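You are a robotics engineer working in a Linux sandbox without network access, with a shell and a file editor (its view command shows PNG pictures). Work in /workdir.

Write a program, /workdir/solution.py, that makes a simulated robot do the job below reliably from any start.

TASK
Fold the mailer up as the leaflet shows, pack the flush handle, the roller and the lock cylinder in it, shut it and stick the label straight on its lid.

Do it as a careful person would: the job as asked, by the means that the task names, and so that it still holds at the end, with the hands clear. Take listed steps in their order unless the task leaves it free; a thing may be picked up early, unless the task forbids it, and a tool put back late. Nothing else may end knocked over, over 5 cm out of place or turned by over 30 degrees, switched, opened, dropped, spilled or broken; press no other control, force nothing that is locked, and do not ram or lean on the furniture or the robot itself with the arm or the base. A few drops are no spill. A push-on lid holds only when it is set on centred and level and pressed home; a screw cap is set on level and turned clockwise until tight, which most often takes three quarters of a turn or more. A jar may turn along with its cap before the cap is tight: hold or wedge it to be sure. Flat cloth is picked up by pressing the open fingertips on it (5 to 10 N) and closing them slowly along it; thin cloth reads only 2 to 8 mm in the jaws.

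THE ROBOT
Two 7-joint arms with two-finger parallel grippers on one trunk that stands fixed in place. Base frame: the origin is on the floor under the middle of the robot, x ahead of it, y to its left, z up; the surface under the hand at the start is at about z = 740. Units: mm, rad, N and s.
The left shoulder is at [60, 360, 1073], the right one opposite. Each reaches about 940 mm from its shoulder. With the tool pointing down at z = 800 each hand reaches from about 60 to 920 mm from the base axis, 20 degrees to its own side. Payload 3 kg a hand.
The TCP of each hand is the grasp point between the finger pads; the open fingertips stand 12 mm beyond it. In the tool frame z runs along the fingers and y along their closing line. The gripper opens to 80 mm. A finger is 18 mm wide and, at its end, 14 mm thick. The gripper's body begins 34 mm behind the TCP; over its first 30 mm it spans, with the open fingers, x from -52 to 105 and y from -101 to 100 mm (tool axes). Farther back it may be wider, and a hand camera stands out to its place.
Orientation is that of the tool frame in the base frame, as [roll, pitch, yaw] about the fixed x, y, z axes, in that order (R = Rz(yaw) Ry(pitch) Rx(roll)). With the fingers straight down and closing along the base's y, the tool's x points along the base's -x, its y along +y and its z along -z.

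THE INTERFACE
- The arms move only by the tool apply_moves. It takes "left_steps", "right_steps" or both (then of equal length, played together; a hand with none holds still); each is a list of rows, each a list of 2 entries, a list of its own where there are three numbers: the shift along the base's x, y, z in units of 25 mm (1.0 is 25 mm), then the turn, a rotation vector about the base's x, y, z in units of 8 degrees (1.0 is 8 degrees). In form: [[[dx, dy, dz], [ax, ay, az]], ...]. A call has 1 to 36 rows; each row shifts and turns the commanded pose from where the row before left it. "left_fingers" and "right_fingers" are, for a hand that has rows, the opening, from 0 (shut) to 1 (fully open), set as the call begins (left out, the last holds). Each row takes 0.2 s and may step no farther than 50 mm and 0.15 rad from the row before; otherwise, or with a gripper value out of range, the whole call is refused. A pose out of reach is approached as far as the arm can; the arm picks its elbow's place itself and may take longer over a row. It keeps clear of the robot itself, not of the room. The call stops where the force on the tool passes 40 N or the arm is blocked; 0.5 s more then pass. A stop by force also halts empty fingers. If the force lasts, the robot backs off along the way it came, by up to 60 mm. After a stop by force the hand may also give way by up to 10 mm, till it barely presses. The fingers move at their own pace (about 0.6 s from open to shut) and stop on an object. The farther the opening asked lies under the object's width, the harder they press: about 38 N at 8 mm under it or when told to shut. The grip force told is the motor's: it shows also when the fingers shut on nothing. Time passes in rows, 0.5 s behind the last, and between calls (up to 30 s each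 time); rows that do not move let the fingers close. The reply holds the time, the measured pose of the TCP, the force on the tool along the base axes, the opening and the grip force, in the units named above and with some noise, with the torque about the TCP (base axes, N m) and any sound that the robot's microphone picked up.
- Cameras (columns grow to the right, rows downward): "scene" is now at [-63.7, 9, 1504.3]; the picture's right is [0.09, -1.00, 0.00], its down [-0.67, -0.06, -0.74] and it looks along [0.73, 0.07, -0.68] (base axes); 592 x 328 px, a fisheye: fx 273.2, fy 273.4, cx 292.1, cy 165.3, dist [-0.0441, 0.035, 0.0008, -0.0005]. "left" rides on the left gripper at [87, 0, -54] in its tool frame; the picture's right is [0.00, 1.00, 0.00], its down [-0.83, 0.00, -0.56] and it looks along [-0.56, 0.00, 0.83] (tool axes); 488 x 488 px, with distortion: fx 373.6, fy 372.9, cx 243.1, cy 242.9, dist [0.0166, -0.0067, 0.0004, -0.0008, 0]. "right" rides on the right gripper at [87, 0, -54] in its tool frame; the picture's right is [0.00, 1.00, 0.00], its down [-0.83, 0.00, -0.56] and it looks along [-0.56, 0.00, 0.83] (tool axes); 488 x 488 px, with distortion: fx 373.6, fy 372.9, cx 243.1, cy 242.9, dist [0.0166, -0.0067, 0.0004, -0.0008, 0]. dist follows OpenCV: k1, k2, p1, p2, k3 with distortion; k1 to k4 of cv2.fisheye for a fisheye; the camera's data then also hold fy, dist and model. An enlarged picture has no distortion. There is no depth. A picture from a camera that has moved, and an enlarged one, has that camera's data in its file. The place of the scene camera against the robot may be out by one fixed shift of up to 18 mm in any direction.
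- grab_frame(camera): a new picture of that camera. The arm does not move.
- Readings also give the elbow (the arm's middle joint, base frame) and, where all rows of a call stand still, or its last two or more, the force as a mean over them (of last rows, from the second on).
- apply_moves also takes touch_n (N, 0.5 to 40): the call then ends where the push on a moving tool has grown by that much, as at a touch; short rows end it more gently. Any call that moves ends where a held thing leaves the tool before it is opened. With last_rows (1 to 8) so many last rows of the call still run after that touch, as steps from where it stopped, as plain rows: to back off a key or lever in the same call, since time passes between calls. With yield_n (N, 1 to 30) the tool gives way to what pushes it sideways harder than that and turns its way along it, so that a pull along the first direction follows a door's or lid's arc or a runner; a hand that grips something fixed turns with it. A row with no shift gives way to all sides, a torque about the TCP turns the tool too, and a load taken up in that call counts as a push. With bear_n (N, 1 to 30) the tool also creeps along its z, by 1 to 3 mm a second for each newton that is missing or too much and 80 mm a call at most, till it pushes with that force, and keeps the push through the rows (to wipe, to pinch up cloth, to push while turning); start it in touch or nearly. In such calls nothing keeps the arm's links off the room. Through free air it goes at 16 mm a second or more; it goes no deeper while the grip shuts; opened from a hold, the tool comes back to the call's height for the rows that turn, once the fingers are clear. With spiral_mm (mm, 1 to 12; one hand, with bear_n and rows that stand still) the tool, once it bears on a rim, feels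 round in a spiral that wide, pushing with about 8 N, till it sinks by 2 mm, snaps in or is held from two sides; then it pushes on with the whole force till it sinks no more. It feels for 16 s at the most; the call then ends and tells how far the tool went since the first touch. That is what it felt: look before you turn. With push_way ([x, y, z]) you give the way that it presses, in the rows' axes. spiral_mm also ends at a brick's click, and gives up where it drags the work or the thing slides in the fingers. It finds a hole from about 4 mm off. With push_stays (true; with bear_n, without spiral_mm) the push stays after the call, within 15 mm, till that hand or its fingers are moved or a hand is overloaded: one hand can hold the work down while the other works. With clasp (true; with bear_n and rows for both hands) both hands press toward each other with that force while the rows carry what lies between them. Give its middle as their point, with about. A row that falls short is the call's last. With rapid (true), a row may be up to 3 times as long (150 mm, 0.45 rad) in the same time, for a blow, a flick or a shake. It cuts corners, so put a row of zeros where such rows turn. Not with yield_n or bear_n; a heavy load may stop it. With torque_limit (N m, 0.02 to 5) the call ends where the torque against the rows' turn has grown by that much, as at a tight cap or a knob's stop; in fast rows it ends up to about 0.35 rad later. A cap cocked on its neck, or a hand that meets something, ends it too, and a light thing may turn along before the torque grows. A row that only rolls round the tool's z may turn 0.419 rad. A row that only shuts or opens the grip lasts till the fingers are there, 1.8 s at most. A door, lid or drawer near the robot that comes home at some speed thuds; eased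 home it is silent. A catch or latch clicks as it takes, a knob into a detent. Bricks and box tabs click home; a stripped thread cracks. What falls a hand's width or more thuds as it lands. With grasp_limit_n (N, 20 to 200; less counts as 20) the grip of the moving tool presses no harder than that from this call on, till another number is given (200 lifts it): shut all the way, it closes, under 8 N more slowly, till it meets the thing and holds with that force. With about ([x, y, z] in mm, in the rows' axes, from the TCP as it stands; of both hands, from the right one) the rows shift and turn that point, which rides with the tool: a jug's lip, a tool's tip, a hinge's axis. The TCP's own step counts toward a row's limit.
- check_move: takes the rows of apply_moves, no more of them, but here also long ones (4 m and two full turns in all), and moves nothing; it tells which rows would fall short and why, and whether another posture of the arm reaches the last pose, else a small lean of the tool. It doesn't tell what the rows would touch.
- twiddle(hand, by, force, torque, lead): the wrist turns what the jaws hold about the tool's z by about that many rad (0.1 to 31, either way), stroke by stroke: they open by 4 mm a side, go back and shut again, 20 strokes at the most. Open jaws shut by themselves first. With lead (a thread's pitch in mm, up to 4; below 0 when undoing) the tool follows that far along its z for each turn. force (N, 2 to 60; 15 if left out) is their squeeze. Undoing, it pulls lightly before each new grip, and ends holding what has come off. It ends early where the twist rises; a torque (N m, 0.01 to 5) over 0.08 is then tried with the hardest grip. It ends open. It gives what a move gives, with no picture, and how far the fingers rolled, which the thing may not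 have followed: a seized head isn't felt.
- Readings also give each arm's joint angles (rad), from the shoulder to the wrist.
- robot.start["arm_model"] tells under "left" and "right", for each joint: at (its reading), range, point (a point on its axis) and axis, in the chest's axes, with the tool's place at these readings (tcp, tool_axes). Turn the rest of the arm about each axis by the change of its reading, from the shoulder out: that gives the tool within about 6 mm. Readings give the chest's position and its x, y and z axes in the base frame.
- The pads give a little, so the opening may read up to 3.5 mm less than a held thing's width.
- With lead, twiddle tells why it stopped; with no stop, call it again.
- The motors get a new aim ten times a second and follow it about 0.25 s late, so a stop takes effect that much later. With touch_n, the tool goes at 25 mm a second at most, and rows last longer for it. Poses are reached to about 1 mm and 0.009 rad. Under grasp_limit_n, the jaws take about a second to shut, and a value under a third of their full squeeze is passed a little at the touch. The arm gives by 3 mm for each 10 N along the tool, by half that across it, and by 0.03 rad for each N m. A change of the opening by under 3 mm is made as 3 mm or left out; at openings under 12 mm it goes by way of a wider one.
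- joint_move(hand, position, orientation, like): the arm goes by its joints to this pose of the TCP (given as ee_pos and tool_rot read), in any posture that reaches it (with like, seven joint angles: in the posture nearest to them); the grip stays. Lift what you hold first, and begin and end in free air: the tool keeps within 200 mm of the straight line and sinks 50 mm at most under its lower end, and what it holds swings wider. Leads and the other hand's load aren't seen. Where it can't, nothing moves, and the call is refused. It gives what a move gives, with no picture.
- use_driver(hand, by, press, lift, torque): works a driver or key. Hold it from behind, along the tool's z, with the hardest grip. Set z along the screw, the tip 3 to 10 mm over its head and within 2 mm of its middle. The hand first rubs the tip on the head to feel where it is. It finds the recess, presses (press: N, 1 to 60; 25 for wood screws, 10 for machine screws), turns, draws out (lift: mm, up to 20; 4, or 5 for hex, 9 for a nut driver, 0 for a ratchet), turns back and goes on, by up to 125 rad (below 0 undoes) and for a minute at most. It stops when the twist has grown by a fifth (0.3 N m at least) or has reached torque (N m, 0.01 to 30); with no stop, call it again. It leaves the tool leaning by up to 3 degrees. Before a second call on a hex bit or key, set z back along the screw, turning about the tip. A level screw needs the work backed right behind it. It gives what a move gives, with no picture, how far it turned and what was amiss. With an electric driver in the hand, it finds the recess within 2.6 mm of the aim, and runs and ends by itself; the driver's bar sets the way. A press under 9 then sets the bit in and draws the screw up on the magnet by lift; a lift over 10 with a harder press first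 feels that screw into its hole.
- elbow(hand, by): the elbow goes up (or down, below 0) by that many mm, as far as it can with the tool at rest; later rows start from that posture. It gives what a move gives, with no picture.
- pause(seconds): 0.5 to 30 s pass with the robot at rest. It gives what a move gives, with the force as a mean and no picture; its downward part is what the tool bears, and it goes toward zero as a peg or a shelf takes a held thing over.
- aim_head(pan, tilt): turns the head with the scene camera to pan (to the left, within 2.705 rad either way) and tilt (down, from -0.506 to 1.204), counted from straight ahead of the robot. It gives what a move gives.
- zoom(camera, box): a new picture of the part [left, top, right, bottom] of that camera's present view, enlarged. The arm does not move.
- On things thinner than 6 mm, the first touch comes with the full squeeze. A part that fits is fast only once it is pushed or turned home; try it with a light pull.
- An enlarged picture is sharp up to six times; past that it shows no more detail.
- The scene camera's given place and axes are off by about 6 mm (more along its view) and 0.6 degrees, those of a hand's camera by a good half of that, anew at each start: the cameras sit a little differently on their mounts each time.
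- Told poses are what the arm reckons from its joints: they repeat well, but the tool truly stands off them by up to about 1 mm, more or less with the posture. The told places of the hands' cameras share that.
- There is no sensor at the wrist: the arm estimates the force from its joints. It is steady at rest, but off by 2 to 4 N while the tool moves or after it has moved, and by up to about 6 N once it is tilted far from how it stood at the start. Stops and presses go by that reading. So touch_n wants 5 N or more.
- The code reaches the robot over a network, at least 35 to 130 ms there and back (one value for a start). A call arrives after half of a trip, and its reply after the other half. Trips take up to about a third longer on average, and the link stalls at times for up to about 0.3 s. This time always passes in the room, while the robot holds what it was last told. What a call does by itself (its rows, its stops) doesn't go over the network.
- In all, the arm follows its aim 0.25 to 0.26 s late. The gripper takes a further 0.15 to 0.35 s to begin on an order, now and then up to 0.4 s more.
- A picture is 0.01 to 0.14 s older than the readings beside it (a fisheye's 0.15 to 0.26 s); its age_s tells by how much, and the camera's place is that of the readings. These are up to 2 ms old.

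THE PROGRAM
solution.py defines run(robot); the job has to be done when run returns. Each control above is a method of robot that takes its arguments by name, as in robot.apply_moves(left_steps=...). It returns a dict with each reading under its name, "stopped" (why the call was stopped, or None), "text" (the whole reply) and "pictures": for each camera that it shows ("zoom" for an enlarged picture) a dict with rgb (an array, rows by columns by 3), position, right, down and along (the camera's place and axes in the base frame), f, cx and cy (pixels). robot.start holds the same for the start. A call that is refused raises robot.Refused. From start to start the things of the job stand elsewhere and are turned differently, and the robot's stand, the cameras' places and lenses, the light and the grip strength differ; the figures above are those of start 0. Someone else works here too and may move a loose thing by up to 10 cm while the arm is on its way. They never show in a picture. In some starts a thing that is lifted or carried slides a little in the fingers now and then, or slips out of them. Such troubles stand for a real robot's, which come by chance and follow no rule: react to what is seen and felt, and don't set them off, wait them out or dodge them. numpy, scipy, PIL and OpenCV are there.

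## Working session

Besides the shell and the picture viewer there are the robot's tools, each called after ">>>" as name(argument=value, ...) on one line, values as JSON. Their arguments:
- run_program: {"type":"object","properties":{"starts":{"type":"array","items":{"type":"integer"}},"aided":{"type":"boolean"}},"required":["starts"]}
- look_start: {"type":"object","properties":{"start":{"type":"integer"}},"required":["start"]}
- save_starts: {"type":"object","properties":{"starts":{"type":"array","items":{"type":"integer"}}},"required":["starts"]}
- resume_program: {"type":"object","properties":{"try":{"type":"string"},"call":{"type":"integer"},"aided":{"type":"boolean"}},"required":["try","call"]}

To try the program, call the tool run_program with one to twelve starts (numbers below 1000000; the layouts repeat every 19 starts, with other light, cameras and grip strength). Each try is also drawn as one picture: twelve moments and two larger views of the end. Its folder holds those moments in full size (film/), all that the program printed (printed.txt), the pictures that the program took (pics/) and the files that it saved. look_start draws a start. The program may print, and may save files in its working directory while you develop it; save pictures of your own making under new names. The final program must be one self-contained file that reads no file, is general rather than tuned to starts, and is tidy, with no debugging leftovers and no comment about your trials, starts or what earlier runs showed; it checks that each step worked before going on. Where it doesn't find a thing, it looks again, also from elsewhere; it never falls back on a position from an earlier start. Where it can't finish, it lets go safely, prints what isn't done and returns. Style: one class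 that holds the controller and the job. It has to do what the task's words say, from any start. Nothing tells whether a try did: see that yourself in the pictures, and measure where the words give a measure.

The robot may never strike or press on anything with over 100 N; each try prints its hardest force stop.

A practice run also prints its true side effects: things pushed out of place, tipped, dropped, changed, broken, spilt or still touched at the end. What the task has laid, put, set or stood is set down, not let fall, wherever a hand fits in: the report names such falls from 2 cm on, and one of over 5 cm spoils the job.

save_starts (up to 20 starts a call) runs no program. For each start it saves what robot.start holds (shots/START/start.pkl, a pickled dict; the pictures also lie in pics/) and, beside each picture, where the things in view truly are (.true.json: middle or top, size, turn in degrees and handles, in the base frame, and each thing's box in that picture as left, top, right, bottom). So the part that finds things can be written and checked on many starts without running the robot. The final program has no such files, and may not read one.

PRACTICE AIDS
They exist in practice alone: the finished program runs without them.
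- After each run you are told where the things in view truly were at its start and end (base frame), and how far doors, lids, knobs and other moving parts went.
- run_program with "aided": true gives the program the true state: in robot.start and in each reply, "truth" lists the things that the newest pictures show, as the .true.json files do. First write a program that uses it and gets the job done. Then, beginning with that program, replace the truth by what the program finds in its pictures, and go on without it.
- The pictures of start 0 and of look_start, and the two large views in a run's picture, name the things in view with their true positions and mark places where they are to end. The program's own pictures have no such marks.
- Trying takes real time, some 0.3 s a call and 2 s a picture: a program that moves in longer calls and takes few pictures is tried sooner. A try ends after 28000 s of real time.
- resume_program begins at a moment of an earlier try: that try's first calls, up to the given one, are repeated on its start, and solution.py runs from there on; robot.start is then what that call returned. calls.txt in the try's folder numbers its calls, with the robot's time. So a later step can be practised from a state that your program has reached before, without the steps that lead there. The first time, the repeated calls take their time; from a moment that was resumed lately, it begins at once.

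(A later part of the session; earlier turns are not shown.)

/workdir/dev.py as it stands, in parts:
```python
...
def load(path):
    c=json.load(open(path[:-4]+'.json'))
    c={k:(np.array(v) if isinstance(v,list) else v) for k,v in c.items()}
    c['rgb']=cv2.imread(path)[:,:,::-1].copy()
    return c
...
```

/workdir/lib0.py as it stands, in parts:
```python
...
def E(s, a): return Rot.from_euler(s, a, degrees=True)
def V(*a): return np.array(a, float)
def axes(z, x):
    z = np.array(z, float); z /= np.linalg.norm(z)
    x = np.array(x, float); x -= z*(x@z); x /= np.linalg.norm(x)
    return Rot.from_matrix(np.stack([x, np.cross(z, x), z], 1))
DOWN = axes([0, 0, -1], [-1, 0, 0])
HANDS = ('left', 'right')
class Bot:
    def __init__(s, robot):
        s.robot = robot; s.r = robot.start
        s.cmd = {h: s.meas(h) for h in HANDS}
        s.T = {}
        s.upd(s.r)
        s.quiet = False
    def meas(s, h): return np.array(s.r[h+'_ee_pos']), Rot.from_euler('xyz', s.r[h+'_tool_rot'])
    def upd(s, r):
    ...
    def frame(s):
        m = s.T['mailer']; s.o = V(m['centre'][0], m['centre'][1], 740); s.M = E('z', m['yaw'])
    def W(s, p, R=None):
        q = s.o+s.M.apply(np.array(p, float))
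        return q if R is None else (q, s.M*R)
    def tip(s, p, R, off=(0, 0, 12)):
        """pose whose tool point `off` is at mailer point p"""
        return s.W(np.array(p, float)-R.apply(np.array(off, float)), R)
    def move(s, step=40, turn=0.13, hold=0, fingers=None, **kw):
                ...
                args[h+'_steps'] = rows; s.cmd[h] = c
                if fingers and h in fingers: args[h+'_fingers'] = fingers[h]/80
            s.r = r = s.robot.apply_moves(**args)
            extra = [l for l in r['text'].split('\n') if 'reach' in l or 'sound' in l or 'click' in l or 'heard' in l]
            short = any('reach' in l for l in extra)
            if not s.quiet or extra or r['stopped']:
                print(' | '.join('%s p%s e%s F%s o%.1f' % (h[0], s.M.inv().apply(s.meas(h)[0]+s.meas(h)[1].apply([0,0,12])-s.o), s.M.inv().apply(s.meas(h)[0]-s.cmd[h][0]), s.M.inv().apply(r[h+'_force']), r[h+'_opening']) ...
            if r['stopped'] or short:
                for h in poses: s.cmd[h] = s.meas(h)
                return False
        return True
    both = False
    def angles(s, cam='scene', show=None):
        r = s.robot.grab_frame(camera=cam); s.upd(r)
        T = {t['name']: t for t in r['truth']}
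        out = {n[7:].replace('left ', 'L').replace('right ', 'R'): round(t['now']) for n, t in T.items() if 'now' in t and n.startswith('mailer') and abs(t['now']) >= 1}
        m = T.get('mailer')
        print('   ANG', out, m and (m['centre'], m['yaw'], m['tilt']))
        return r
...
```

View /workdir/start0/pics/000_scene.png

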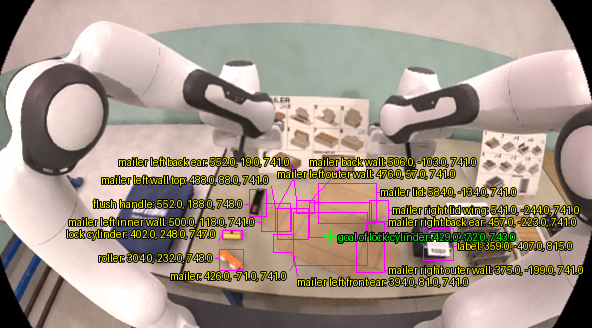

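```bash
cd /workdir && cat shots/10/pics/000_scene.true.json | python3 -c "
import json,sys
d=json.load(sys.stdin)
for t in (d if isinstance(d,list) else d.get('things',d)): print(t)
" | cut -c1-330; cat runs/008_start10/printed.txt | head -40; ls runs/008_start10 runs/008_start10/film
```

```text
{'name': 'mailer', 'centre': [531.0, -124.0, 741.0], 'size': [216.0, 113.0, 3.0], 'yaw': -86.0, 'tilt': 0, 'foot_top_z': [740.0, 743.0], 'box': [316, 194, 382, 223]}
{'name': 'flush handle', 'centre': [750.0, 133.0, 748.0], 'size': [110.0, 32.0, 17.0], 'yaw': 94.0, 'tilt': 0, 'foot_top_z': [740.0, 757.0], 'box': [267, 156, 295, 165]}
{'name': 'mailer inside', 'top': [535.0, -124.0, 743.0], 'size': [172.0, 86.0], 'yaw': -86.0}
{'name': 'roller', 'centre': [375.0, 151.0, 748.0], 'size': [90.0, 31.0, 17.0], 'yaw': 123.0, 'tilt': 0, 'foot_top_z': [740.0, 757.0], 'box': [249, 232, 278, 251]}
{'name': 'lock cylinder', 'centre': [467.0, 181.0, 747.0], 'size': [60.0, 32.0, 17.0], 'yaw': -46.0, 'tilt': 8, 'foot_top_z': [737.0, 758.0], 'box': [247, 208, 268, 224]}
{'name': 'label', 'centre': [656.0, -441.0, 815.0], 'size': [76.0, 90.0, 0.0], 'yaw': -95.0, 'tilt': 0, 'foot_top_z': [814.0, 816.0], 'box': [418, 164, 440, 183]}
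{'name': 'mailer right outer wall', 'centre': [541.0, -262.0, 741.0], 'moves': 'turns', 'axis': [-1.0, -0.07, 0.0], 'pivot': [539.0, -232.0, 741.0], 'now': -0.0, 'shut_open': [90.0, 0.0], 'box': [374, 195, 398, 222]}
{'name': 'mailer right front ear', 'centre': [456.0, -259.0, 741.0], 'handles': [[461.0, -279.0, 741.0]], 'moves': 'turns', 'axis': [-1.0, -0.07, 0.0], 'pivot': [452.0, -235.0, 741.0], 'now': -0.0, 'shut_open': [90.0, 0.0], 'box': [379, 221, 397, 235]}
{'name': 'mailer right wall top', 'centre': [543.0, -295.0, 741.0], 'moves': 'turns', 'axis': [-1.0, -0.07, 0.0], 'pivot': [543.0, -291.0, 741.0], 'now': 0.0, 'shut_open': [90.0, 0.0]}
{'name': 'mailer front wall', 'centre': [446.0, -130.0, 741.0], 'moves': 'turns', 'axis': [-0.07, 1.0, 0.0], 'pivot': [475.0, -128.0, 741.0], 'now': 0.0, 'shut_open': [90.0, 0.0], 'box': [319, 220, 383, 238]}
{'name': 'mailer right inner wall', 'centre': [545.0, -327.0, 741.0], 'handles': [[546.0, -348.0, 741.0]], 'moves': 'turns', 'axis': [-1.0, -0.07, 0.0], 'pivot': [543.0, -298.0, 741.0], 'now': 0.0, 'shut_open': [90.0, 0.0], 'box': [391, 195, 413, 220]}
{'name': 'mailer right back ear', 'centre': [625.0, -248.0, 741.0], 'handles': [[622.0, -268.0, 741.0]], 'moves': 'turns', 'axis': [-1.0, -0.07, 0.0], 'pivot': [625.0, -223.0, 741.0], 'now': 0.0, 'shut_open': [90.0, 0.0], 'box': [371, 184, 387, 196]}
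{'name': 'mailer back wall', 'centre': [617.0, -118.0, 741.0], 'moves': 'turns', 'axis': [0.07, -1.0, 0.0], 'pivot': [588.0, -120.0, 741.0], 'now': -0.0, 'shut_open': [90.0, 0.0], 'box': [317, 183, 374, 196]}
{'name': 'mailer right lid wing', 'centre': [710.0, -231.0, 741.0], 'handles': [[723.0, -251.0, 741.0]], 'moves': 'turns', 'axis': [-1.0, -0.07, 0.0], 'pivot': [706.0, -210.0, 741.0], 'now': 0.0, 'shut_open': [90.0, 0.0], 'box': [365, 165, 379, 184]}
{'name': 'mailer lid', 'centre': [701.0, -113.0, 741.0], 'moves': 'turns', 'axis': [0.07, -1.0, 0.0], 'pivot': [647.0, -116.0, 741.0], 'now': -0.0, 'shut_open': [90.0, 0.0], 'box': [317, 164, 369, 185]}
{'name': 'mailer left front ear', 'centre': [438.0, 0.0, 741.0], 'handles': [[441.0, 19.0, 741.0]], 'moves': 'turns', 'axis': [1.0, 0.07, 0.0], 'pivot': [438.0, -25.0, 741.0], 'now': -0.0, 'shut_open': [90.0, 0.0], 'box': [304, 222, 320, 237]}
press right [89.4  5.3  5.2] [-7.9, -0.6, 24.6] None 
t6.9 l p[ -45.4 -135.1    0.2] e[-0.4 -0.2  0.2] F[-2.  -0.2 -0.4] o0.0  
t8.1 l p[ -44.8 -127.8    0.1] e[ 0.2 -0.8  0.1] F[ 1.  -3.   2.1] o0.0  
t9.3 l p[ -45.2 -126.5    0.6] e[-0.2 -1.6  0.6] F[-0.5 -5.4  0.1] o0.0  
t10.5 l p[ -45.2 -125.     0.4] e[-0.2 -1.5  0.4] F[-3.8 -6.4 -0.2] o0.0  
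t11.9 l p[ -45.1 -124.9    2.3] e[-0.1 -1.5 -0.5] F[-1.1 -4.3 -1.1] o0.0  
t13.2 l p[ -45.3 -124.6    4.5] e[-0.3 -1.4 -1. ] F[-2.6 -3.3 -3.6] o0.0  
t14.6 l p[ -45.2 -124.1    8. ] e[-0.2 -1.5 -1.2] F[-1.9 -2.9 -0.7] o0.0  
   ANG t0.0 {'front wall': 6} ([534.0, -125.0, 742.0], -87.0, 0)
t16.7 l p[ -45.4 -121.4   16.4] e[-0.4 -1.1 -1.7] F[-1.7 -3.1 -2. ] o0.0  
t18.7 l p[ -45.4 -119.5   24.9] e[-0.3 -3.  -1.6] F[-1.2 -7.6 -3.4] o0.0  
   ANG t0.0 {'Router wall': 4, 'front wall': 13, 'Rback ear': 4, 'Rfront ear': 3, 'Rlid wing': 3} ([537.0, -125.0, 749.0], -88.0, 4)
t20.7 l p[ -46.4 -113.8   32. ] e[-1.3 -2.6 -2.1] F[-3.5 -8.4 -2.8] o0.0  
t22.7 l p[ -44.9 -104.    40.8] e[0.1 0.5 0.2] F[-0.4  0.  -1.4] o0.0  
t25.0 l p[-45.2 -96.7  46. ] e[-0.2  0.2  0.1] F[-1.8 -2.1  0.4] o0.0  
   ANG t0.0 {'front wall': 8, 'Rback ear': 1, 'Rfront ear': 1, 'Rlid wing': 1} ([540.0, -125.0, 741.0], -88.0, 0)
runs/008_start10:
calls.txt
film
film.png
pics
printed.txt
solution.py

runs/008_start10/film:
00_0s.png
01_6s.png
02_6s.png
03_12s.png
04_15s.png
05_15s.png
06_19s.png
07_19s.png
08_25s.png
09_25s.png
10_25s.png
11_25s.png
```

```bash
cd /workdir
cat > exp.py <<'EOF'
Z = V(0, 0, 1)
def plane(b, P0, u, side):
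    """pose builder in the fold plane; side=+1/-1 picks where the camera is"""
    t = np.cross(Z, u)*side
    def pose(phi, at, off):
        f = np.radians(phi); zt = -np.cos(f)*Z+np.sin(f)*u; e = np.cos(f)*u+np.sin(f)*Z
        p = P0+at[0]*u+at[1]*Z-off[0]*e-off[1]*zt
        return b.W(p, axes(zt, t))
    return pose
def lift(b, h, name, P0, u, side, L, press=7, w=76, top=33):
    pose = plane(b, P0, u, side)
    def st(tag):
        r = b.r; print(tag, 'o%.1f g%.0f' % (r[h+'_opening'], r[h+'_finger_force']), 'F', b.M.inv().apply(r[h+'_force']), 'e', b.M.inv().apply(b.meas(h)[0]-b.cmd[h][0]), r['stopped'] or '')
    d = w+14-L-4
    def at(phi, w, z): return pose(phi, (-d, z+max(0, -14*np.sin(np.radians(phi)))), (-w/2-14, 12))
    b.move(**{h: at(-2, w, 120)}, fingers={h: w})
    b.move(**{h: at(-2, w, 8)})
    b.move(**{h: at(-2, w, 3-press)}, step=3, hold=2); st('press')
    b.move(**{h: at(-2, w, 3-press)}, hold=3, fingers={h: 0}, grasp_limit_n=20); st('squeeze')
    for phi in (4, 12, 22, top):
        w = b.r[h+'_opening']
        b.move(**{h: at(phi, w, 3-press)}, turn=0.05, hold=2); st('tilt %d' % phi)
        b.angles()
    w = b.r[h+'_opening']
    b.move(**{h: at(top, w, 3)}, hold=2, step=3)
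    b.move(**{h: at(top, w, 3)}, hold=2, fingers={h: 80}); b.angles()
    b.move(**{h: at(10, 80, 120)})
def run(robot):
    b = Bot(robot); b.frame(); b.quiet = True
    b.move(right=(V(450, -420, 1000), DOWN))
    lift(b, 'left', 'front wall', V(-35, -56.5, 0), V(0, -1, 0), -1, 58.5)
    b.angles(); b.frame()
    lift(b, 'left', 'left inner wall', V(-167.3, 0, 0), V(-1, 0, 0), 1, 62.7, press=8, w=78)
    b.angles()
EOF
cat lib0.py exp.py > solution.py
```

```text
(no output)
```

>>> run_program(starts=[10], aided=true)

```text
start 10: the program ran to its end; ended at 52 s after 35 calls; force stops 2, the hardest at 41 N; side effects: none; picture: runs/020_start10/film.png
truly, at the start (base frame, mm): mailer middle [531.0, -124.0, 741.0], turned -86.0 degrees; flush handle middle [750.0, 133.0, 748.0], turned 94.0 degrees; mailer inside top [535.0, -124.0, 743.0], turned -86.0 degrees; roller middle [375.0, 151.0, 748.0], turned 123.0 degrees; lock cylinder middle [467.0, 181.0, 747.0], turned -46.0 degrees; label middle [656.0, -441.0, 815.0], turned -95.0 degrees; mailer right outer wall middle [541.0, -262.0, 741.0], turned to -0.0 degrees (shut 90.0, open 0.0); mailer right front ear middle [456.0, -259.0, 741.0], turned to -0.0 degrees (shut 90.0, open 0.0); mailer right wall top middle [543.0, -295.0, 741.0], turned to 0.0 degrees (shut 90.0, open 0.0); mailer front wall middle [446.0, -130.0, 741.0], turned to 0.0 degrees (shut 90.0, open 0.0); mailer right inner wall middle [545.0, -327.0, 741.0], turned to 0.0 degrees (shut 90.0, open 0.0); mailer right back ear middle [625.0, -248.0, 741.0], turned to 0.0 degrees (shut 90.0, open 0.0); mailer back wall middle [617.0, -118.0, 741.0], turned to -0.0 degrees (shut 90.0, open 0.0); mailer right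 lid wing middle [710.0, -231.0, 741.0], turned to 0.0 degrees (shut 90.0, open 0.0); mailer lid middle [701.0, -113.0, 741.0], turned to -0.0 degrees (shut 90.0, open 0.0); mailer left front ear middle [438.0, 0.0, 741.0], turned to -0.0 degrees (shut 90.0, open 0.0)
truly, at the end (base frame, mm): mailer middle [608.0, -149.0, 742.0], turned -89.0 degrees; flush handle middle [750.0, 133.0, 748.0], turned 94.0 degrees; mailer inside top [612.0, -149.0, 743.0], turned -89.0 degrees; roller middle [375.0, 151.0, 748.0], turned 123.0 degrees; lock cylinder middle [467.0, 181.0, 747.0], turned -46.0 degrees; label middle [657.0, -443.0, 815.0], turned -95.0 degrees; mailer left inner wall middle [604.0, 53.0, 750.0], turned to 15.5 degrees (shut 90.0, open 0.0); mailer left wall top middle [604.0, 22.0, 742.0], turned to 0.8 degrees (shut 90.0, open 0.0); mailer left outer wall middle [605.0, -11.0, 742.0], turned to -0.0 degrees (shut 90.0, open 0.0); mailer left front ear middle [520.0, -21.0, 742.0], turned to 1.0 degrees (shut 90.0, open 0.0); mailer left back ear middle [690.0, -17.0, 742.0], turned to 0.0 degrees (shut 90.0, open 0.0); mailer left lid wing middle [777.0, -27.0, 742.0], turned to 0.1 degrees (shut 90.0, open 0.0); mailer front wall middle [522.0, -150.0, 742.0], turned to 0.1 degrees (shut 90.0, open 0.0); mailer back wall middle [694.0, -147.0, 742.0], turned to -0.0 degrees (shut 90.0, open 0.0); mailer right front ear middle [526.0, -280.0, 742.0], turned to 1.0 degrees (shut 90.0, open 0.0); mailer lid middle [778.0, -145.0, 742.0], turned to 0.0 degrees (shut 90.0, open 0.0)
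truly, parts that move: mailer right outer wall turns from 90 (shut) to 0 (open) degrees: -0 at the start, -0 to 0.2 on the way, 0.1 at the end; mailer right front ear turns from 90 (shut) to 0 (open) degrees: -0 at the start, -0 to 1.3 on the way, 1 at the end; mailer right wall top turns from 90 (shut) to 0 (open) degrees: 0 at the start, -0.2 to 0 on the way, -0.1 at the end; mailer front wall turns from 90 (shut) to 0 (open) degrees: 0 at the start, -0.6 to 0.1 on the way, 0.1 at the end; mailer right inner wall turns from 90 (shut) to 0 (open) degrees: 0 at the start, 0 to 0 on the way, 0 at the end; mailer right back ear turns from 90 (shut) to 0 (open) degrees: 0 at the start, 0 to 0 on the way, 0 at the end; mailer back wall turns from 90 (shut) to 0 (open) degrees: -0 at the start, -0.1 to 0.1 on the way, -0 at the end; mailer right lid wing turns from 90 (shut) to 0 (open) degrees: 0 at the start, 0 to 0 on the way, 0 at the end
press o76.0 g1 F [-6.1 -4.4 17. ] e [-0.6 -0.2  7.2] 
l p[-32.1 -81.    4.2] e[ 2.8 -0.1  9.5] F[-1.1  0.1  1.2] o16.1 stopped in row 1 (left hand): the force on the tool passed its limit at 40 N (the readings are from after the stop); the commanded pose is now the measured one 
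squeeze o16.1 g0 F [-1.1  0.1  1.2] e [0. 0. 0.] stopped in row 1 (left hand): the force on the tool passed its limit at 40 N (the readings are from after the stop); the commanded pose is now the measured one
tilt 4 o14.9 g0 F [-1.8 -7.2 14.8] e [ 2.1 -2.6  6. ] 
   ANG {'Rfront ear': 1} ([577.0, -124.0, 742.0], -86.0, 0)
tilt 12 o14.9 g0 F [-1.8 -4.4 14.9] e [ 1.7 -0.9  5.5] 
   ANG {'Rfront ear': 1} ([578.0, -123.0, 742.0], -87.0, 0)
tilt 22 o14.6 g0 F [ 0.6 -5.5 13.3] e [ 1.9 -0.8  5.3] 
   ANG {'Rfront ear': 1} ([578.0, -123.0, 742.0], -87.0, 0)
tilt 33 o14.3 g0 F [-0.5 -5.9 16.5] e [ 1.6 -0.8  5.2] 
   ANG {'Rfront ear': 1} ([578.0, -123.0, 741.0], -87.0, 0)
l p[-30.6 -47.5  29.4] e[ 4.4 -1.  15. ] F[ 0.6  0.1 -0.1] o65.1 stopped in row 1 (left hand): the force on the tool passed its limit at 41 N (the readings are from after the stop); the commanded pose is now the measured one 
   ANG {'Lfront ear': 1, 'Rfront ear': 1} ([602.0, -126.0, 742.0], -88.0, 0)
   ANG {'Lfront ear': 1, 'Rfront ear': 1} ([605.0, -127.0, 742.0], -88.0, 0)
press o78.1 g1 F [-4.5 -9.6 24.1] e [ 0.2 -0.3  8. ] 
squeeze o44.6 g18 F [-15.3  -5.8  22.8] e [-4.7  2.3  8.3] 
tilt 4 o43.7 g19 F [-26.   -5.4  25.5] e [-10.1   3.4   7.4] 
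   ANG {'Linner wall': 6, 'Lfront ear': 1, 'Rfront ear': 1} ([607.0, -148.0, 742.0], -89.0, 0)
tilt 12 o43.7 g19 F [-23.   -2.1  21.7] e [-9.8  3.5  7.7] 
   ANG {'Linner wall': 14, 'Lfront ear': 1, 'Rfront ear': 1} ([607.0, -148.0, 742.0], -89.0, 0)
tilt 22 o43.4 g19 F [-24.5  -3.6  27.9] e [-9.4  3.4  7.4] 
   ANG {'Linner wall': 24, 'Lfront ear': 1, 'Rfront ear': 1} ([607.0, -148.0, 742.0], -89.0, 0)
tilt 33 o43.1 g18 F [-24.6  -3.5  27.9] e [-9.   3.5  7.8] 
   ANG {'Linner wall': 36, 'Lfront ear': 1, 'Rfront ear': 1} ([607.0, -149.0, 742.0], -89.0, 0)
   ANG {'Linner wall': 16, 'Lfront ear': 1, 'Rfront ear': 1} ([608.0, -149.0, 741.0], -89.0, 0)
   ANG {'Linner wall': 16, 'Lfront ear': 1, 'Rfront ear': 1} ([608.0, -149.0, 742.0], -89.0, 0)
```

```bash
cd /workdir
cat >> lib0.py <<'EOF'
Z = V(0, 0, 1)
def plane(b, P0, u, side):
    """pose builder in the fold plane; side=+1/-1 picks where the camera is"""
    t = np.cross(Z, u)*side
    def pose(phi, at, off):
        f = np.radians(phi); zt = -np.cos(f)*Z+np.sin(f)*u; e = np.cos(f)*u+np.sin(f)*Z
        p = P0+at[0]*u+at[1]*Z-off[0]*e-off[1]*zt
        return b.W(p, axes(zt, t))
    return pose
def st(b, h, tag):
    r = b.r; f = b.M.inv().apply
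    print(tag, 'o%.1f g%.0f' % (r[h+'_opening'], r[h+'_finger_force']), 'F', f(r[h+'_force']), 'T', f(r[h+'_torque']), 'e', f(b.meas(h)[0]-b.cmd[h][0]), (r['stopped'] or '')[:40])
EOF
cat > exp.py <<'EOF'
def lift(b, h, P0, u, side, L, press=9, w=78, top=33):
    pose = plane(b, P0, u, side)
    d = w+14-L-2
    def at(phi, w, z): return pose(phi, (-d, z+max(0, -14*np.sin(np.radians(phi)))), (-w/2-14, 12))
    b.move(**{h: at(-1, w, 120)}, fingers={h: w})
    b.move(**{h: at(-1, w, 8)})
    b.move(**{h: at(-1, w, 3-press)}, step=3, hold=2); st(b, h, 'press')
    b.move(**{h: at(-1, w, 3-press)}, hold=3, fingers={h: 0}, grasp_limit_n=20); st(b, h, 'squeeze')
    b.angles()
    for phi in (12, top):
        d -= (w-b.r[h+'_opening'])/2; w = b.r[h+'_opening']
        b.move(**{h: at(phi, w, 3-press)}, turn=0.05, hold=2); st(b, h, 'tilt %d' % phi)
        b.angles()
    w = b.r[h+'_opening']
    b.move(**{h: at(top, w, 4)}, hold=2, step=3); b.angles()
    b.move(**{h: at(top, w, 4)}, hold=2, fingers={h: w+15}); b.angles()
    b.move(**{h: at(10, w, 120)})
def run(robot):
    b = Bot(robot); b.frame(); b.quiet = True
    lift(b, 'right', V(167.3, 0, 0), V(1, 0, 0), -1, 62.7)
    robot.pause(seconds=20); b.angles(); b.frame()
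    Rh = E('y', -30)*axes([0, 0, -1], [1, 0, 0])
    Rl = E('y', 40)*axes([0, 0, -1], [-1, 0, 0])
    b.move(left=b.tip([20, 0, 150], Rh), right=b.tip([250, 0, 120], Rl), fingers={'left': 60, 'right': 0})
    b.move(left=b.tip([20, 0, 15], Rh), right=b.tip([250, 0, 15], Rl))
    H = b.tip([20, 0, 0.5], Rh)
    b.move(left=H, right=b.tip([245, 0, 5], Rl), step=3, hold=2); st(b, 'left', 'hold')
    b.move(left=H, right=[b.tip([225, 0, 5], Rl), b.tip([215, 0, 20], Rl)], step=5, hold=2); b.angles()
    for x, z, wait in ((195, 28, 0), (195, 28, 30), (175, 35, 0), (150, 35, 0), (120, 35, 0), (120, 35, 60)):
        b.move(left=H, right=b.tip([x, 0, z], Rl), step=8, hold=2+wait*5); b.angles()
        b.move(left=H, right=b.tip([232, 0, 10], Rl), step=15, hold=2); b.angles()
    robot.pause(seconds=20); b.angles()
EOF
cat lib0.py exp.py > solution.py
```

```text
(no output)
```

>>> run_program(starts=[10], aided=true)

```text
start 10: the program ran to its end; ended at 195 s after 59 calls; force stops 7, the hardest at 53 N; side effects: sp box is still touched; sp label feed is still touched; picture: runs/021_start10/film.png
truly, at the start (base frame, mm): mailer middle [531.0, -124.0, 741.0], turned -86.0 degrees; flush handle middle [750.0, 133.0, 748.0], turned 94.0 degrees; mailer inside top [535.0, -124.0, 743.0], turned -86.0 degrees; roller middle [375.0, 151.0, 748.0], turned 123.0 degrees; lock cylinder middle [467.0, 181.0, 747.0], turned -46.0 degrees; label middle [656.0, -441.0, 815.0], turned -95.0 degrees; mailer right outer wall middle [541.0, -262.0, 741.0], turned to -0.0 degrees (shut 90.0, open 0.0); mailer right front ear middle [456.0, -259.0, 741.0], turned to -0.0 degrees (shut 90.0, open 0.0); mailer right wall top middle [543.0, -295.0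, 741.0], turned to 0.0 degrees (shut 90.0, open 0.0); mailer front wall middle [446.0, -130.0, 741.0], turned to 0.0 degrees (shut 90.0, open 0.0); mailer right inner wall middle [545.0, -327.0, 741.0], turned to 0.0 degrees (shut 90.0, open 0.0); mailer right back ear middle [625.0, -248.0, 741.0], turned to 0.0 degrees (shut 90.0, open 0.0); mailer back wall middle [617.0, -118.0, 741.0], turned to -0.0 degrees (shut 90.0, open 0.0); mailer right lid wing middle [710.0, -231.0, 741.0], turned to 0.0 degrees (shut 90.0, open 0.0); mailer lid middle [701.0, -113.0, 741.0], turned to -0.0 degrees (shut 90.0, open 0.0); mailer left front ear middle [438.0, 0.0, 741.0], turned to -0.0 degrees (shut 90.0, open 0.0)
truly, at the end (base frame, mm): mailer middle [530.0, -114.0, 741.0], turned -86.0 degrees; flush handle middle [750.0, 133.0, 748.0], turned 94.0 degrees; roller middle [375.0, 151.0, 748.0], turned 123.0 degrees; lock cylinder middle [467.0, 181.0, 747.0], turned -46.0 degrees; label middle [660.0, -454.0, 815.0], turned -92.0 degrees; mailer right inner wall middle [546.0, -316.0, 742.0], turned to 0.4 degrees (shut 90.0, open 0.0); mailer right wall top middle [543.0, -284.0, 742.0], turned to 0.6 degrees (shut 90.0, open 0.0); mailer front wall middle [445.0, -120.0, 742.0], turned to 0.1 degrees (shut 90.0, open 0.0); mailer right outer wall middle [541.0, -251.0, 741.0], turned to 0.0 degrees (shut 90.0, open 0.0); mailer right front ear middle [456.0, -250.0, 742.0], turned to 0.1 degrees (shut 90.0, open 0.0); mailer right back ear middle [625.0, -237.0, 742.0], turned to 0.3 degrees (shut 90.0, open 0.0); mailer left outer wall middle [520.0, 24.0, 741.0], turned to 0.0 degrees (shut 90.0, open 0.0); mailer left front ear middle [436.0, 9.0, 742.0],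 turned to 0.0 degrees (shut 90.0, open 0.0); mailer left back ear middle [605.0, 22.0, 742.0], turned to 0.0 degrees (shut 90.0, open 0.0); mailer lid middle [700.0, -101.0, 741.0], turned to -0.0 degrees (shut 90.0, open 0.0); mailer left wall top middle [518.0, 57.0, 742.0], turned to -0.0 degrees (shut 90.0, open 0.0)
truly, parts that move: mailer right outer wall turns from 90 (shut) to 0 (open) degrees: -0 at the start, -0.1 to 0.1 on the way, 0 at the end; mailer right front ear turns from 90 (shut) to 0 (open) degrees: -0 at the start, -0 to 0.1 on the way, 0.1 at the end; mailer right wall top turns from 90 (shut) to 0 (open) degrees: 0 at the start, 0 to 1.2 on the way, 0.6 at the end; mailer front wall turns from 90 (shut) to 0 (open) degrees: 0 at the start, 0 to 0.1 on the way, 0.1 at the end; mailer right inner wall turns from 90 (shut) to 0 (open) degrees: 0 at the start, 0 to 0.5 on the way, 0.4 at the end; mailer right back ear turns from 90 (shut) to 0 (open) degrees: 0 at the start, 0 to 0.3 on the way, 0.3 at the end; mailer back wall turns from 90 (shut) to 0 (open) degrees: -0 at the start, -0 to -0 on the way, 0 at the end; mailer right lid wing turns from 90 (shut) to 0 (open) degrees: 0 at the start, 0 to 0.3 on the way, 0.3 at the end
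 1.3  0.7 33.5] F[-1.7  3.2  1.5] o0.3 stopped in row 4 (right hand): the force on the tool passed its limit at 40 N (the readings are from after the stop); the commanded pose is now the measured one 
l p[18.5  1.2 29.4] e[-1.5  1.2 28.9] F[-1.6  0.3 -1.5] o60.1 | r p[250.8   4.9  38.7] e[ 5.4  4.  34. ] F[-0.3  0.2  0. ] o0.3 stopped in row 11 (right hand): the force on the tool passed its limit at 41 N (the readings are from after the stop); the commanded pose is now the measured one 
hold o60.1 g0 F [-1.6  0.3 -1.5] T [-0.1 -0.1 -0.1] e [0. 0. 0.] stopped in row 11 (right hand): the forc
l p[20.6 -0.5 13.5] e[ 0.6 -0.5 13. ] F[-0.3 -2.3  0.1] o60.1 | r p[245.5   5.1  32.8] e[29.9  3.4 13. ] F[-1.4  0.2 -1. ] o0.3 stopped in row 7 (right hand): the force on the tool passed its limit at 45 N (the readings are from after the stop); the commanded pose is now the measured one 
   ANG {'Rwall top': 1} ([528.0, -112.0, 742.0], -86.0, 0)
l p[20.4  0.  10. ] e[ 0.4 -0.   9.5] F[-0.4  0.5  0.6] o60.1 | r p[237.6   7.   36.3] e[42.2  5.7  8.5] F[-1.  -1.2  1.3] o0.3 stopped in row 4 (right hand): the force on the tool passed its limit at 40 N (the readings are from after the stop); the commanded pose is now the measured one 
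   ANG {'Rwall top': 1} ([528.0, -112.0, 742.0], -86.0, 0)
l p[20.   0.9  7.6] e[-0.   0.9  7.1] F[-0.2 -1.7 -2.3] o60.1 | r p[239.8   8.4  35. ] e[ 7.4  6.9 25.2] F[ 0.5 -1.3  0.4] o0.3 stopped in row 3 (right hand): the force on the tool passed its limit at 53 N (the readings are from after the stop); the commanded pose is now the measured one 
   ANG {'Rwall top': 1} ([530.0, -113.0, 741.0], -86.0, 0)
   ANG {'Rwall top': 1} ([530.0, -114.0, 741.0], -86.0, 0)
   ANG {'Rwall top': 1} ([530.0, -114.0, 741.0], -86.0, 0)
   ANG {'Rwall top': 1} ([530.0, -114.0, 741.0], -86.0, 0)
l p[20.9  0.2  7.6] e[1.  0.3 7.1] F[-1.4  0.2 -0.2] o60.1 | r p[218.4  -1.3  15. ] e[-13.5  -1.2   4.9] F[-2.6  1.1  0.3] o0.3 stopped in row 6 (right hand): the force on the tool passed its limit at 40 N (the readings are from after the stop); the commanded pose is now the measured one 
   ANG {'Rwall top': 1} ([530.0, -114.0, 741.0], -86.0, 0)
   ANG {'Rwall top': 1} ([530.0, -114.0, 741.0], -86.0, 0)
   ANG {} ([530.0, -114.0, 741.0], -86.0, 0)
   ANG {} ([530.0, -114.0, 741.0], -86.0, 0)
   ANG {} ([530.0, -114.0, 741.0], -86.0, 0)
   ANG {} ([530.0, -114.0, 741.0], -86.0, 0)
   ANG {} ([530.0, -114.0, 741.0], -86.0, 0)
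   ANG {} ([530.0, -114.0, 741.0], -86.0, 0)
```

```bash
cd /workdir && head -12 runs/021_start10/printed.txt | cut -c1-200; python3 - <<'EOF'
import re
s=open('lib0.py').read()
s=s.replace("""                for h in poses: s.cmd[h] = s.meas(h)
                return False""","""                for h in poses: s.cmd[h] = s.meas(h)
                if s.strict: raise Abort()
                return False""")
s=s.replace("class Bot:","class Abort(Exception): pass\ndef run(robot):\n    try: main(robot)\n    except Abort: print('ABORT')\nclass Bot:\n    strict = True")
open('lib0.py','w').write(s)
s=open('exp.py').read()
i=s.index('def run(robot)')
s=s[:i]+'''def main(robot):
    b = Bot(robot); b.frame(); b.quiet = True
    b.move(right=(V(450, -420, 1000), DOWN))
    lift(b, 'left', V(-167.3, 0, 0), V(-1, 0, 0), 1, 62.7)
    robot.pause(seconds=20); b.angles(); b.frame()
    Rh = E('y', 30)*axes([0, 0, -1], [-1, 0, 0])
    Rl = E('y', -40)*axes([0, 0, -1], [1, 0, 0])
    b.move(right=b.tip([30, 0, 150], Rh), left=b.tip([-250, 0, 120], Rl), fingers={'right': 60, 'left': 0})
    b.move(right=b.tip([30, 0, 15], Rh), left=b.tip([-250, 0, 15], Rl))
    H = b.tip([30, 0, 0.5], Rh)
    b.move(right=H, left=b.tip([-245, 0, 5], Rl), step=3, hold=2); st(b, 'right', 'hold')
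    b.move(right=H, left=[b.tip([-228, 0, 5], Rl), b.tip([-218, 0, 20], Rl)], step=5, hold=2); b.angles()
    for x, z, wait in ((195, 28, 0), (195, 28, 30), (175, 35, 0), (150, 35, 0), (120, 35, 0), (120, 35, 60)):
        b.move(right=H, left=b.tip([-x, 0, z], Rl), step=8, hold=2+wait*5); b.angles()
        b.move(right=H, left=b.tip([-232, 0, 10], Rl), step=15, hold=2); b.angles()
    robot.pause(seconds=20); b.angles()
'''
open('exp.py','w').write(s)
EOF
cat lib0.py exp.py > solution.py
```

```text
press o79.7 g0 F [ 2.3 -8.3 19.5] T [-0.2  0.4  0.3] e [-0.1  0.3  8.6] 
r p[194.9   2.4   2.3] e[2.  2.4 9. ] F[-0.5 -0.6  3.5] o71.6 stopped in row 1 (right hand): the force on the tool passed its limit at 40 N (the readings are from after the stop); the commanded pose i
squeeze o71.6 g0 F [-0.5 -0.6  3.5] T [-0.1 -0.   0.1] e [0. 0. 0.] stopped in row 1 (right hand): the force
   ANG {} ([530.0, -116.0, 742.0], -86.0, 0)
tilt 12 o60.5 g0 F [ 3.4  3.2 13.1] T [-0.   0.6 -0.2] e [1.2 2.4 6.1] 
   ANG {} ([530.0, -118.0, 741.0], -86.0, 0)
tilt 33 o59.2 g0 F [ 5.   1.8 17.5] T [ 0.2  0.4 -0.1] e [0.7 2.3 6.8] 
   ANG {} ([530.0, -118.0, 741.0], -86.0, 0)
   ANG {} ([528.0, -117.0, 741.0], -86.0, 0)
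   ANG {'Rwall top': 1} ([528.0, -113.0, 741.0], -86.0, 0)
   ANG {'Rwall top': 1} ([528.0, -112.0, 742.0], -86.0, 0)
l p[20.9 -0.1 54.4] e[ 0.9 -0.  39.4] F[-0.8  1.2 -3.1] o60.1 | r p[251.3   0.8  48.5] e[ 1.3  0.7 33.5] F[-1.7  3.2  1.5] o0.3 stopped in row 4 (right hand): the force on the tool passed its limit at
```

>>> run_program(starts=[10], aided=true)

```text
start 10: the program ran to its end; ended at 54 s after 21 calls; force stops 1, the hardest at 40 N; side effects: sp box is still touched; picture: runs/022_start10/film.png
truly, at the start (base frame, mm): mailer middle [531.0, -124.0, 741.0], turned -86.0 degrees; flush handle middle [750.0, 133.0, 748.0], turned 94.0 degrees; mailer inside top [535.0, -124.0, 743.0], turned -86.0 degrees; roller middle [375.0, 151.0, 748.0], turned 123.0 degrees; lock cylinder middle [467.0, 181.0, 747.0], turned -46.0 degrees; label middle [656.0, -441.0, 815.0], turned -95.0 degrees; mailer right outer wall middle [541.0, -262.0, 741.0], turned to -0.0 degrees (shut 90.0, open 0.0); mailer right front ear middle [456.0, -259.0, 741.0], turned to -0.0 degrees (shut 90.0, open 0.0); mailer right wall top middle [543.0, -295.0, 741.0], turned to 0.0 degrees (shut 90.0, open 0.0); mailer front wall middle [446.0, -130.0, 741.0], turned to 0.0 degrees (shut 90.0, open 0.0); mailer right inner wall middle [545.0, -327.0, 741.0], turned to 0.0 degrees (shut 90.0, open 0.0); mailer right back ear middle [625.0, -248.0, 741.0], turned to 0.0 degrees (shut 90.0, open 0.0); mailer back wall middle [617.0, -118.0, 741.0], turned to -0.0 degrees (shut 90.0, open 0.0); mailer right lid wing middle [710.0, -231.0, 741.0], turned to 0.0 degrees (shut 90.0, open 0.0); mailer lid middle [701.0, -113.0, 741.0], turned to -0.0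 degrees (shut 90.0, open 0.0); mailer left front ear middle [438.0, 0.0, 741.0], turned to -0.0 degrees (shut 90.0, open 0.0)
truly, at the end (base frame, mm): mailer middle [539.0, -157.0, 741.0], turned -85.0 degrees; flush handle middle [750.0, 133.0, 748.0], turned 94.0 degrees; mailer inside top [543.0, -157.0, 743.0], turned -85.0 degrees; roller middle [375.0, 151.0, 748.0], turned 123.0 degrees; lock cylinder middle [467.0, 181.0, 747.0], turned -46.0 degrees; label middle [656.0, -441.0, 815.0], turned -95.0 degrees; mailer left inner wall middle [522.0, 44.0, 749.0], turned to 14.8 degrees (shut 90.0, open 0.0); mailer left wall top middle [525.0, 13.0, 742.0], turned to 0.4 degrees (shut 90.0, open 0.0); mailer front wall middle [453.0, -165.0, 742.0], turned to 0.1 degrees (shut 90.0, open 0.0); mailer back wall middle [625.0, -150.0, 741.0], turned to -0.0 degrees (shut 90.0, open 0.0); mailer right outer wall middle [550.0, -295.0, 742.0], turned to 0.0 degrees (shut 90.0, open 0.0); mailer left outer wall middle [528.0, -20.0, 742.0], turned to 0.1 degrees (shut 90.0, open 0.0); mailer right front ear middle [465.0, -294.0, 742.0], turned to 0.1 degrees (shut 90.0, open 0.0); mailer left front ear middle [444.0, -35.0, 742.0], turned to 0.1 degrees (shut 90.0, open 0.0); mailer left back ear middle [613.0, -21.0, 742.0], turned to 0.1 degrees (shut 90.0, open 0.0); mailer right inner wall middle [556.0, -360.0, 742.0], turned to 0.0 degrees (shut 90.0, open 0.0)
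truly, parts that move: mailer right outer wall turns from 90 (shut) to 0 (open) degrees: -0 at the start, -0 to 0.1 on the way, 0 at the end; mailer right front ear turns from 90 (shut) to 0 (open) degrees: -0 at the start, -0 to 0.1 on the way, 0.1 at the end; mailer right wall top turns from 90 (shut) to 0 (open) degrees: 0 at the start, 0 to 0 on the way, 0 at the end; mailer front wall turns from 90 (shut) to 0 (open) degrees: 0 at the start, 0 to 0.1 on the way, 0.1 at the end; mailer right inner wall turns from 90 (shut) to 0 (open) degrees: 0 at the start, 0 to 0 on the way, 0 at the end; mailer right back ear turns from 90 (shut) to 0 (open) degrees: 0 at the start, 0 to 0.1 on the way, 0.1 at the end; mailer back wall turns from 90 (shut) to 0 (open) degrees: -0 at the start, -0.1 to -0 on the way, -0 at the end; mailer right lid wing turns from 90 (shut) to 0 (open) degrees: 0 at the start, 0 to 0 on the way, 0 at the end
press o79.7 g0 F [-4.3 -4.1 16.6] T [-0.1 -0.4 -0.2] e [0.5 0.8 8.4] 
squeeze o57.0 g17 F [-9.8 -0.3 21.7] T [-0.2 -0.5 -0.1] e [-1.3  2.6  8.5] 
   ANG {} ([533.0, -132.0, 742.0], -87.0, 0)
tilt 12 o44.6 g18 F [-7.6  0.2 16.1] T [-0.2 -0.6 -0.2] e [-0.9  2.4  7.6] 
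   ANG {'Linner wall': 14, 'Lwall top': 1} ([534.0, -138.0, 742.0], -86.0, 0)
tilt 33 o42.2 g17 F [-7.4 -2.1 20.8] T [-0.1 -0.6 -0.1] e [0.  2.6 8.4] 
   ANG {'Linner wall': 34} ([535.0, -140.0, 742.0], -86.0, 0)
   ANG {'Linner wall': 13} ([536.0, -145.0, 741.0], -86.0, 0)
   ANG {'Linner wall': 8, 'Lwall top': -3} ([538.0, -152.0, 742.0], -85.0, 0)
   ANG {'Linner wall': 10, 'Lwall top': -1} ([537.0, -152.0, 742.0], -85.0, 0)
hold o60.1 g0 F [-1.7 -6.  20.2] T [-0.  -0.2  0. ] e [-0.8 -0.6  7.1] 
l p[-231.3    1.2   11.6] e[-13.3   1.1  -8.4] F[ 0.1 -2.  -0.4] o0.0 | r p[32.1  0.4  7.9] e[2.1 0.4 7.4] F[-0.9  0.9  1.4] o60.1 stopped in row 7 (right hand): the force on the tool passed its limit at 40 N (the readings are from after the stop); the commanded pose is now the measured one 
ABORT
```

```bash
cd /workdir
cat >> lib0.py <<'EOF'
def sd(a): return np.sin(np.radians(a))
def cd(a): return np.cos(np.radians(a))
def stage1(b, h, P0, u, side, L, th=0, press=9, top=33, verbose=True):
    pose = plane(b, P0, u, side)
    Lc = L*cd(th); w = min(Lc+10, 80); d = w+14-Lc-4
    def at(phi, w, z): return pose(phi, (-d, z+max(0, -14*sd(phi))), (-w/2-14, 12))
    p0 = -1.7 if th < 5 else 1
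    b.move(**{h: at(p0, w, 100)}, fingers={h: w})
    b.move(**{h: at(p0, w, 8)})
    b.move(**{h: at(p0, w, 3-press)}, step=3, hold=1)
    if verbose: st(b, h, 'press')
    def upd():
        nonlocal d, w
        d -= (w-b.r[h+'_opening'])/2; w = b.r[h+'_opening']
    b.move(**{h: b.cmd[h]}, hold=3, fingers={h: Lc-4}, grasp_limit_n=200); upd()
    if verbose: st(b, h, 'close')
    b.move(**{h: at(8, w, 3-press)}, turn=0.05)
    b.move(**{h: b.cmd[h]}, hold=3, fingers={h: 0}, grasp_limit_n=20); upd()
    if verbose: st(b, h, 'squeeze')
    b.move(**{h: at(top, w, 3-press)}, turn=0.07, hold=1); upd()
    st(b, h, 'tilt'); b.angles()
    b.move(**{h: b.cmd[h]}, hold=2, fingers={h: w+6})
    b.move(**{h: [at(top, w, 8), at(top, w, 20)]}, step=5)
    b.move(**{h: at(10, w, 100)}, fingers={h: 80})
def stage2(b, h, P0, u, side, L, th, to, wait=0, deep=12):
    pose = plane(b, P0, u, side)
    phi = max(th-90, -30); w = 40
    R = L-deep+12
    def held(a): return pose(a-90, (R*cd(a), 1.5+R*sd(a)), (0, 0))
    edge = (L*cd(th), 1.5+L*sd(th))
    s = min(deep, (edge[1]-9)/cd(phi))
    b.move(**{h: pose(phi, (edge[0]+15, 100), (w/2, 12-s))}, fingers={h: w})
    b.move(**{h: pose(phi, (edge[0]+10, edge[1]), (w/2, 12-s))}, step=20)
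    b.move(**{h: pose(phi, edge, (w/2+2, 12-s))}, step=5)
    b.move(**{h: b.cmd[h]}, hold=3, fingers={h: 0}, grasp_limit_n=20); st(b, h, 'hook %.0f' % s); b.angles()
    R = L-s+12-12
    b.move(**{h: held(phi+90)}, step=5, hold=2); st(b, h, 'align'); b.angles()
    b.move(**{h: b.cmd[h]}, hold=2, fingers={h: 0}, grasp_limit_n=200)
    R = L-s+12
    b.move(**{h: [held(a) for a in np.linspace(phi+90, to, 10)[1:]]}, hold=2+5*wait); st(b, h, 'fold'); b.angles()
    b.move(**{h: [held(a) for a in np.linspace(to, 75, 5)[1:]]}, hold=2); st(b, h, 'back'); b.angles()
    b.move(**{h: b.cmd[h]}, hold=2, fingers={h: 70})
    b.move(**{h: pose(-15, (25, 130), (0, 0))})
EOF
python3 - <<'EOF'
s=open('/workdir/lib0.py').read()
s=s.replace("""    R = L-s+12-12
""","""    R = L-s+12
""").replace("""    R = L-s+12
    b.move(**{h: [held""","""    b.move(**{h: [held""")
open('/workdir/lib0.py','w').write(s)
EOF
cat > exp.py <<'EOF'
def main(robot):
    b = Bot(robot); b.frame(); b.quiet = True
    b.move(right=(V(450, -420, 1000), DOWN))
    A = ('left', V(-35, -56.5, 0), V(0, -1, 0), -1, 58.5)
    def now():
        b.angles(); b.frame(); return b.T['mailer front wall']['now']
    stage1(b, *A); th = now()
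    if th < 5: return
    stage1(b, *A, th=th); th = now()
    for to, wait in ((90, 0), (90, 30), (122, 0), (122, 60)):
        stage2(b, *A, th, to, wait); th = now()
    robot.pause(seconds=30); now()
EOF
cat lib0.py exp.py > solution.py
```

```text
(no output)
```

>>> run_program(starts=[10], aided=true)

```text
start 10: the program ran to its end; ended at 13 s after 7 calls; force stops 1, the hardest at 40 N; side effects: sp box is still touched; picture: runs/023_start10/film.png
truly, at the start (base frame, mm): mailer middle [531.0, -124.0, 741.0], turned -86.0 degrees; flush handle middle [750.0, 133.0, 748.0], turned 94.0 degrees; mailer inside top [535.0, -124.0, 743.0], turned -86.0 degrees; roller middle [375.0, 151.0, 748.0], turned 123.0 degrees; lock cylinder middle [467.0, 181.0, 747.0], turned -46.0 degrees; label middle [656.0, -441.0, 815.0], turned -95.0 degrees; mailer right outer wall middle [541.0, -262.0, 741.0], turned to -0.0 degrees (shut 90.0, open 0.0); mailer right front ear middle [456.0, -259.0, 741.0], turned to -0.0 degrees (shut 90.0, open 0.0); mailer right wall top middle [543.0, -295.0, 741.0], turned to 0.0 degrees (shut 90.0, open 0.0); mailer front wall middle [446.0, -130.0, 741.0], turned to 0.0 degrees (shut 90.0, open 0.0); mailer right inner wall middle [545.0, -327.0, 741.0], turned to 0.0 degrees (shut 90.0, open 0.0); mailer right back ear middle [625.0, -248.0, 741.0], turned to 0.0 degrees (shut 90.0, open 0.0); mailer back wall middle [617.0, -118.0, 741.0], turned to -0.0 degrees (shut 90.0, open 0.0); mailer right lid wing middle [710.0, -231.0, 741.0], turned to 0.0 degrees (shut 90.0, open 0.0); mailer lid middle [701.0, -113.0, 741.0], turned to -0.0 degrees (shut 90.0, open 0.0); mailer left front ear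 middle [438.0, 0.0, 741.0], turned to -0.0 degrees (shut 90.0, open 0.0)
truly, at the end (base frame, mm): mailer middle [541.0, -124.0, 742.0], turned -86.0 degrees; flush handle middle [750.0, 133.0, 748.0], turned 94.0 degrees; roller middle [375.0, 151.0, 748.0], turned 123.0 degrees; lock cylinder middle [467.0, 181.0, 747.0], turned -46.0 degrees; label middle [656.0, -441.0, 815.0], turned -95.0 degrees; mailer front wall middle [455.0, -130.0, 742.0], turned to 0.0 degrees (shut 90.0, open 0.0); mailer left front ear middle [447.0, 0.0, 742.0], turned to 0.1 degrees (shut 90.0, open 0.0); mailer left outer wall middle [531.0, 14.0, 742.0], turned to 0.5 degrees (shut 90.0, open 0.0); mailer right front ear middle [466.0, -259.0, 742.0], turned to 0.0 degrees (shut 90.0, open 0.0); mailer left wall top middle [528.0, 47.0, 742.0], turned to -0.1 degrees (shut 90.0, open 0.0); mailer back wall middle [627.0, -117.0, 742.0], turned to -0.0 degrees (shut 90.0, open 0.0); mailer left inner wall middle [526.0, 79.0, 742.0], turned to -0.1 degrees (shut 90.0, open 0.0); mailer right outer wall middle [551.0, -261.0, 742.0], turned to 0.1 degrees (shut 90.0, open 0.0); mailer left back ear middle [616.0, 12.0, 742.0], turned to 0.0 degrees (shut 90.0, open 0.0); mailer right wall top middle [553.0, -294.0, 742.0], turned to -0.0 degrees (shut 90.0, open 0.0); mailer right back ear middle [635.0, -247.0, 742.0], turned to 0.0 degrees (shut 90.0, open 0.0)
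truly, parts that move: mailer right outer wall turns from 90 (shut) to 0 (open) degrees: -0 at the start, -0 to 0.3 on the way, 0.1 at the end; mailer right front ear turns from 90 (shut) to 0 (open) degrees: -0 at the start, -0 to -0 on the way, 0 at the end; mailer right wall top turns from 90 (shut) to 0 (open) degrees: 0 at the start, 0 to 0 on the way, -0 at the end; mailer front wall turns from 90 (shut) to 0 (open) degrees: 0 at the start, 0 to 9 on the way, 0 at the end; mailer right inner wall turns from 90 (shut) to 0 (open) degrees: 0 at the start, 0 to 0 on the way, 0 at the end; mailer right back ear turns from 90 (shut) to 0 (open) degrees: 0 at the start, 0 to 0 on the way, 0 at the end; mailer back wall turns from 90 (shut) to 0 (open) degrees: -0 at the start, -0 to -0 on the way, -0 at the end; mailer right lid wing turns from 90 (shut) to 0 (open) degrees: 0 at the start, 0 to 0 on the way, 0 at the end
press o67.9 g0 F [-6.8 -4.5 21.5] T [ 0.1  0.3 -0.2] e [0.8 0.1 8.7] 
close o57.4 g8 F [-3.1 -4.  18.5] T [ 0.1  0.  -0.2] e [2.1 0.5 8.7] 
l p[-32.1 -84.1   7.6] e[ 2.8 -0.1  7.7] F[-0.9 -0.7  1.5] o52.7 stopped in row 1 (left hand): the force on the tool passed its limit at 40 N (the readings are from after the stop); the commanded pose is now the measured one 
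ABORT
```

```bash
cd /workdir && python3 - <<'EOF'
s=open('/workdir/lib0.py').read()
a=s.index("    b.move(**{h: b.cmd[h]}, hold=3, fingers={h: Lc-4}")
e=s.index("    b.move(**{h: b.cmd[h]}, hold=2, fingers={h: w+6})")
s=s[:a]+"""    for ww, phi in ((Lc-5, 8), (Lc-11, 18), (Lc-16, top)):
        b.move(**{h: b.cmd[h]}, hold=2, fingers={h: ww}, grasp_limit_n=200); upd()
        if verbose: st(b, h, 'close')
        b.move(**{h: at(phi, w, 3-press)}, turn=0.07)
    st(b, h, 'tilt'); b.angles()
"""+s[e:]
s=s.replace("press=9, top=33","press=6, top=33")
open('/workdir/lib0.py','w').write(s)
EOF
cat lib0.py exp.py > solution.py
```

```text
(no output)
```

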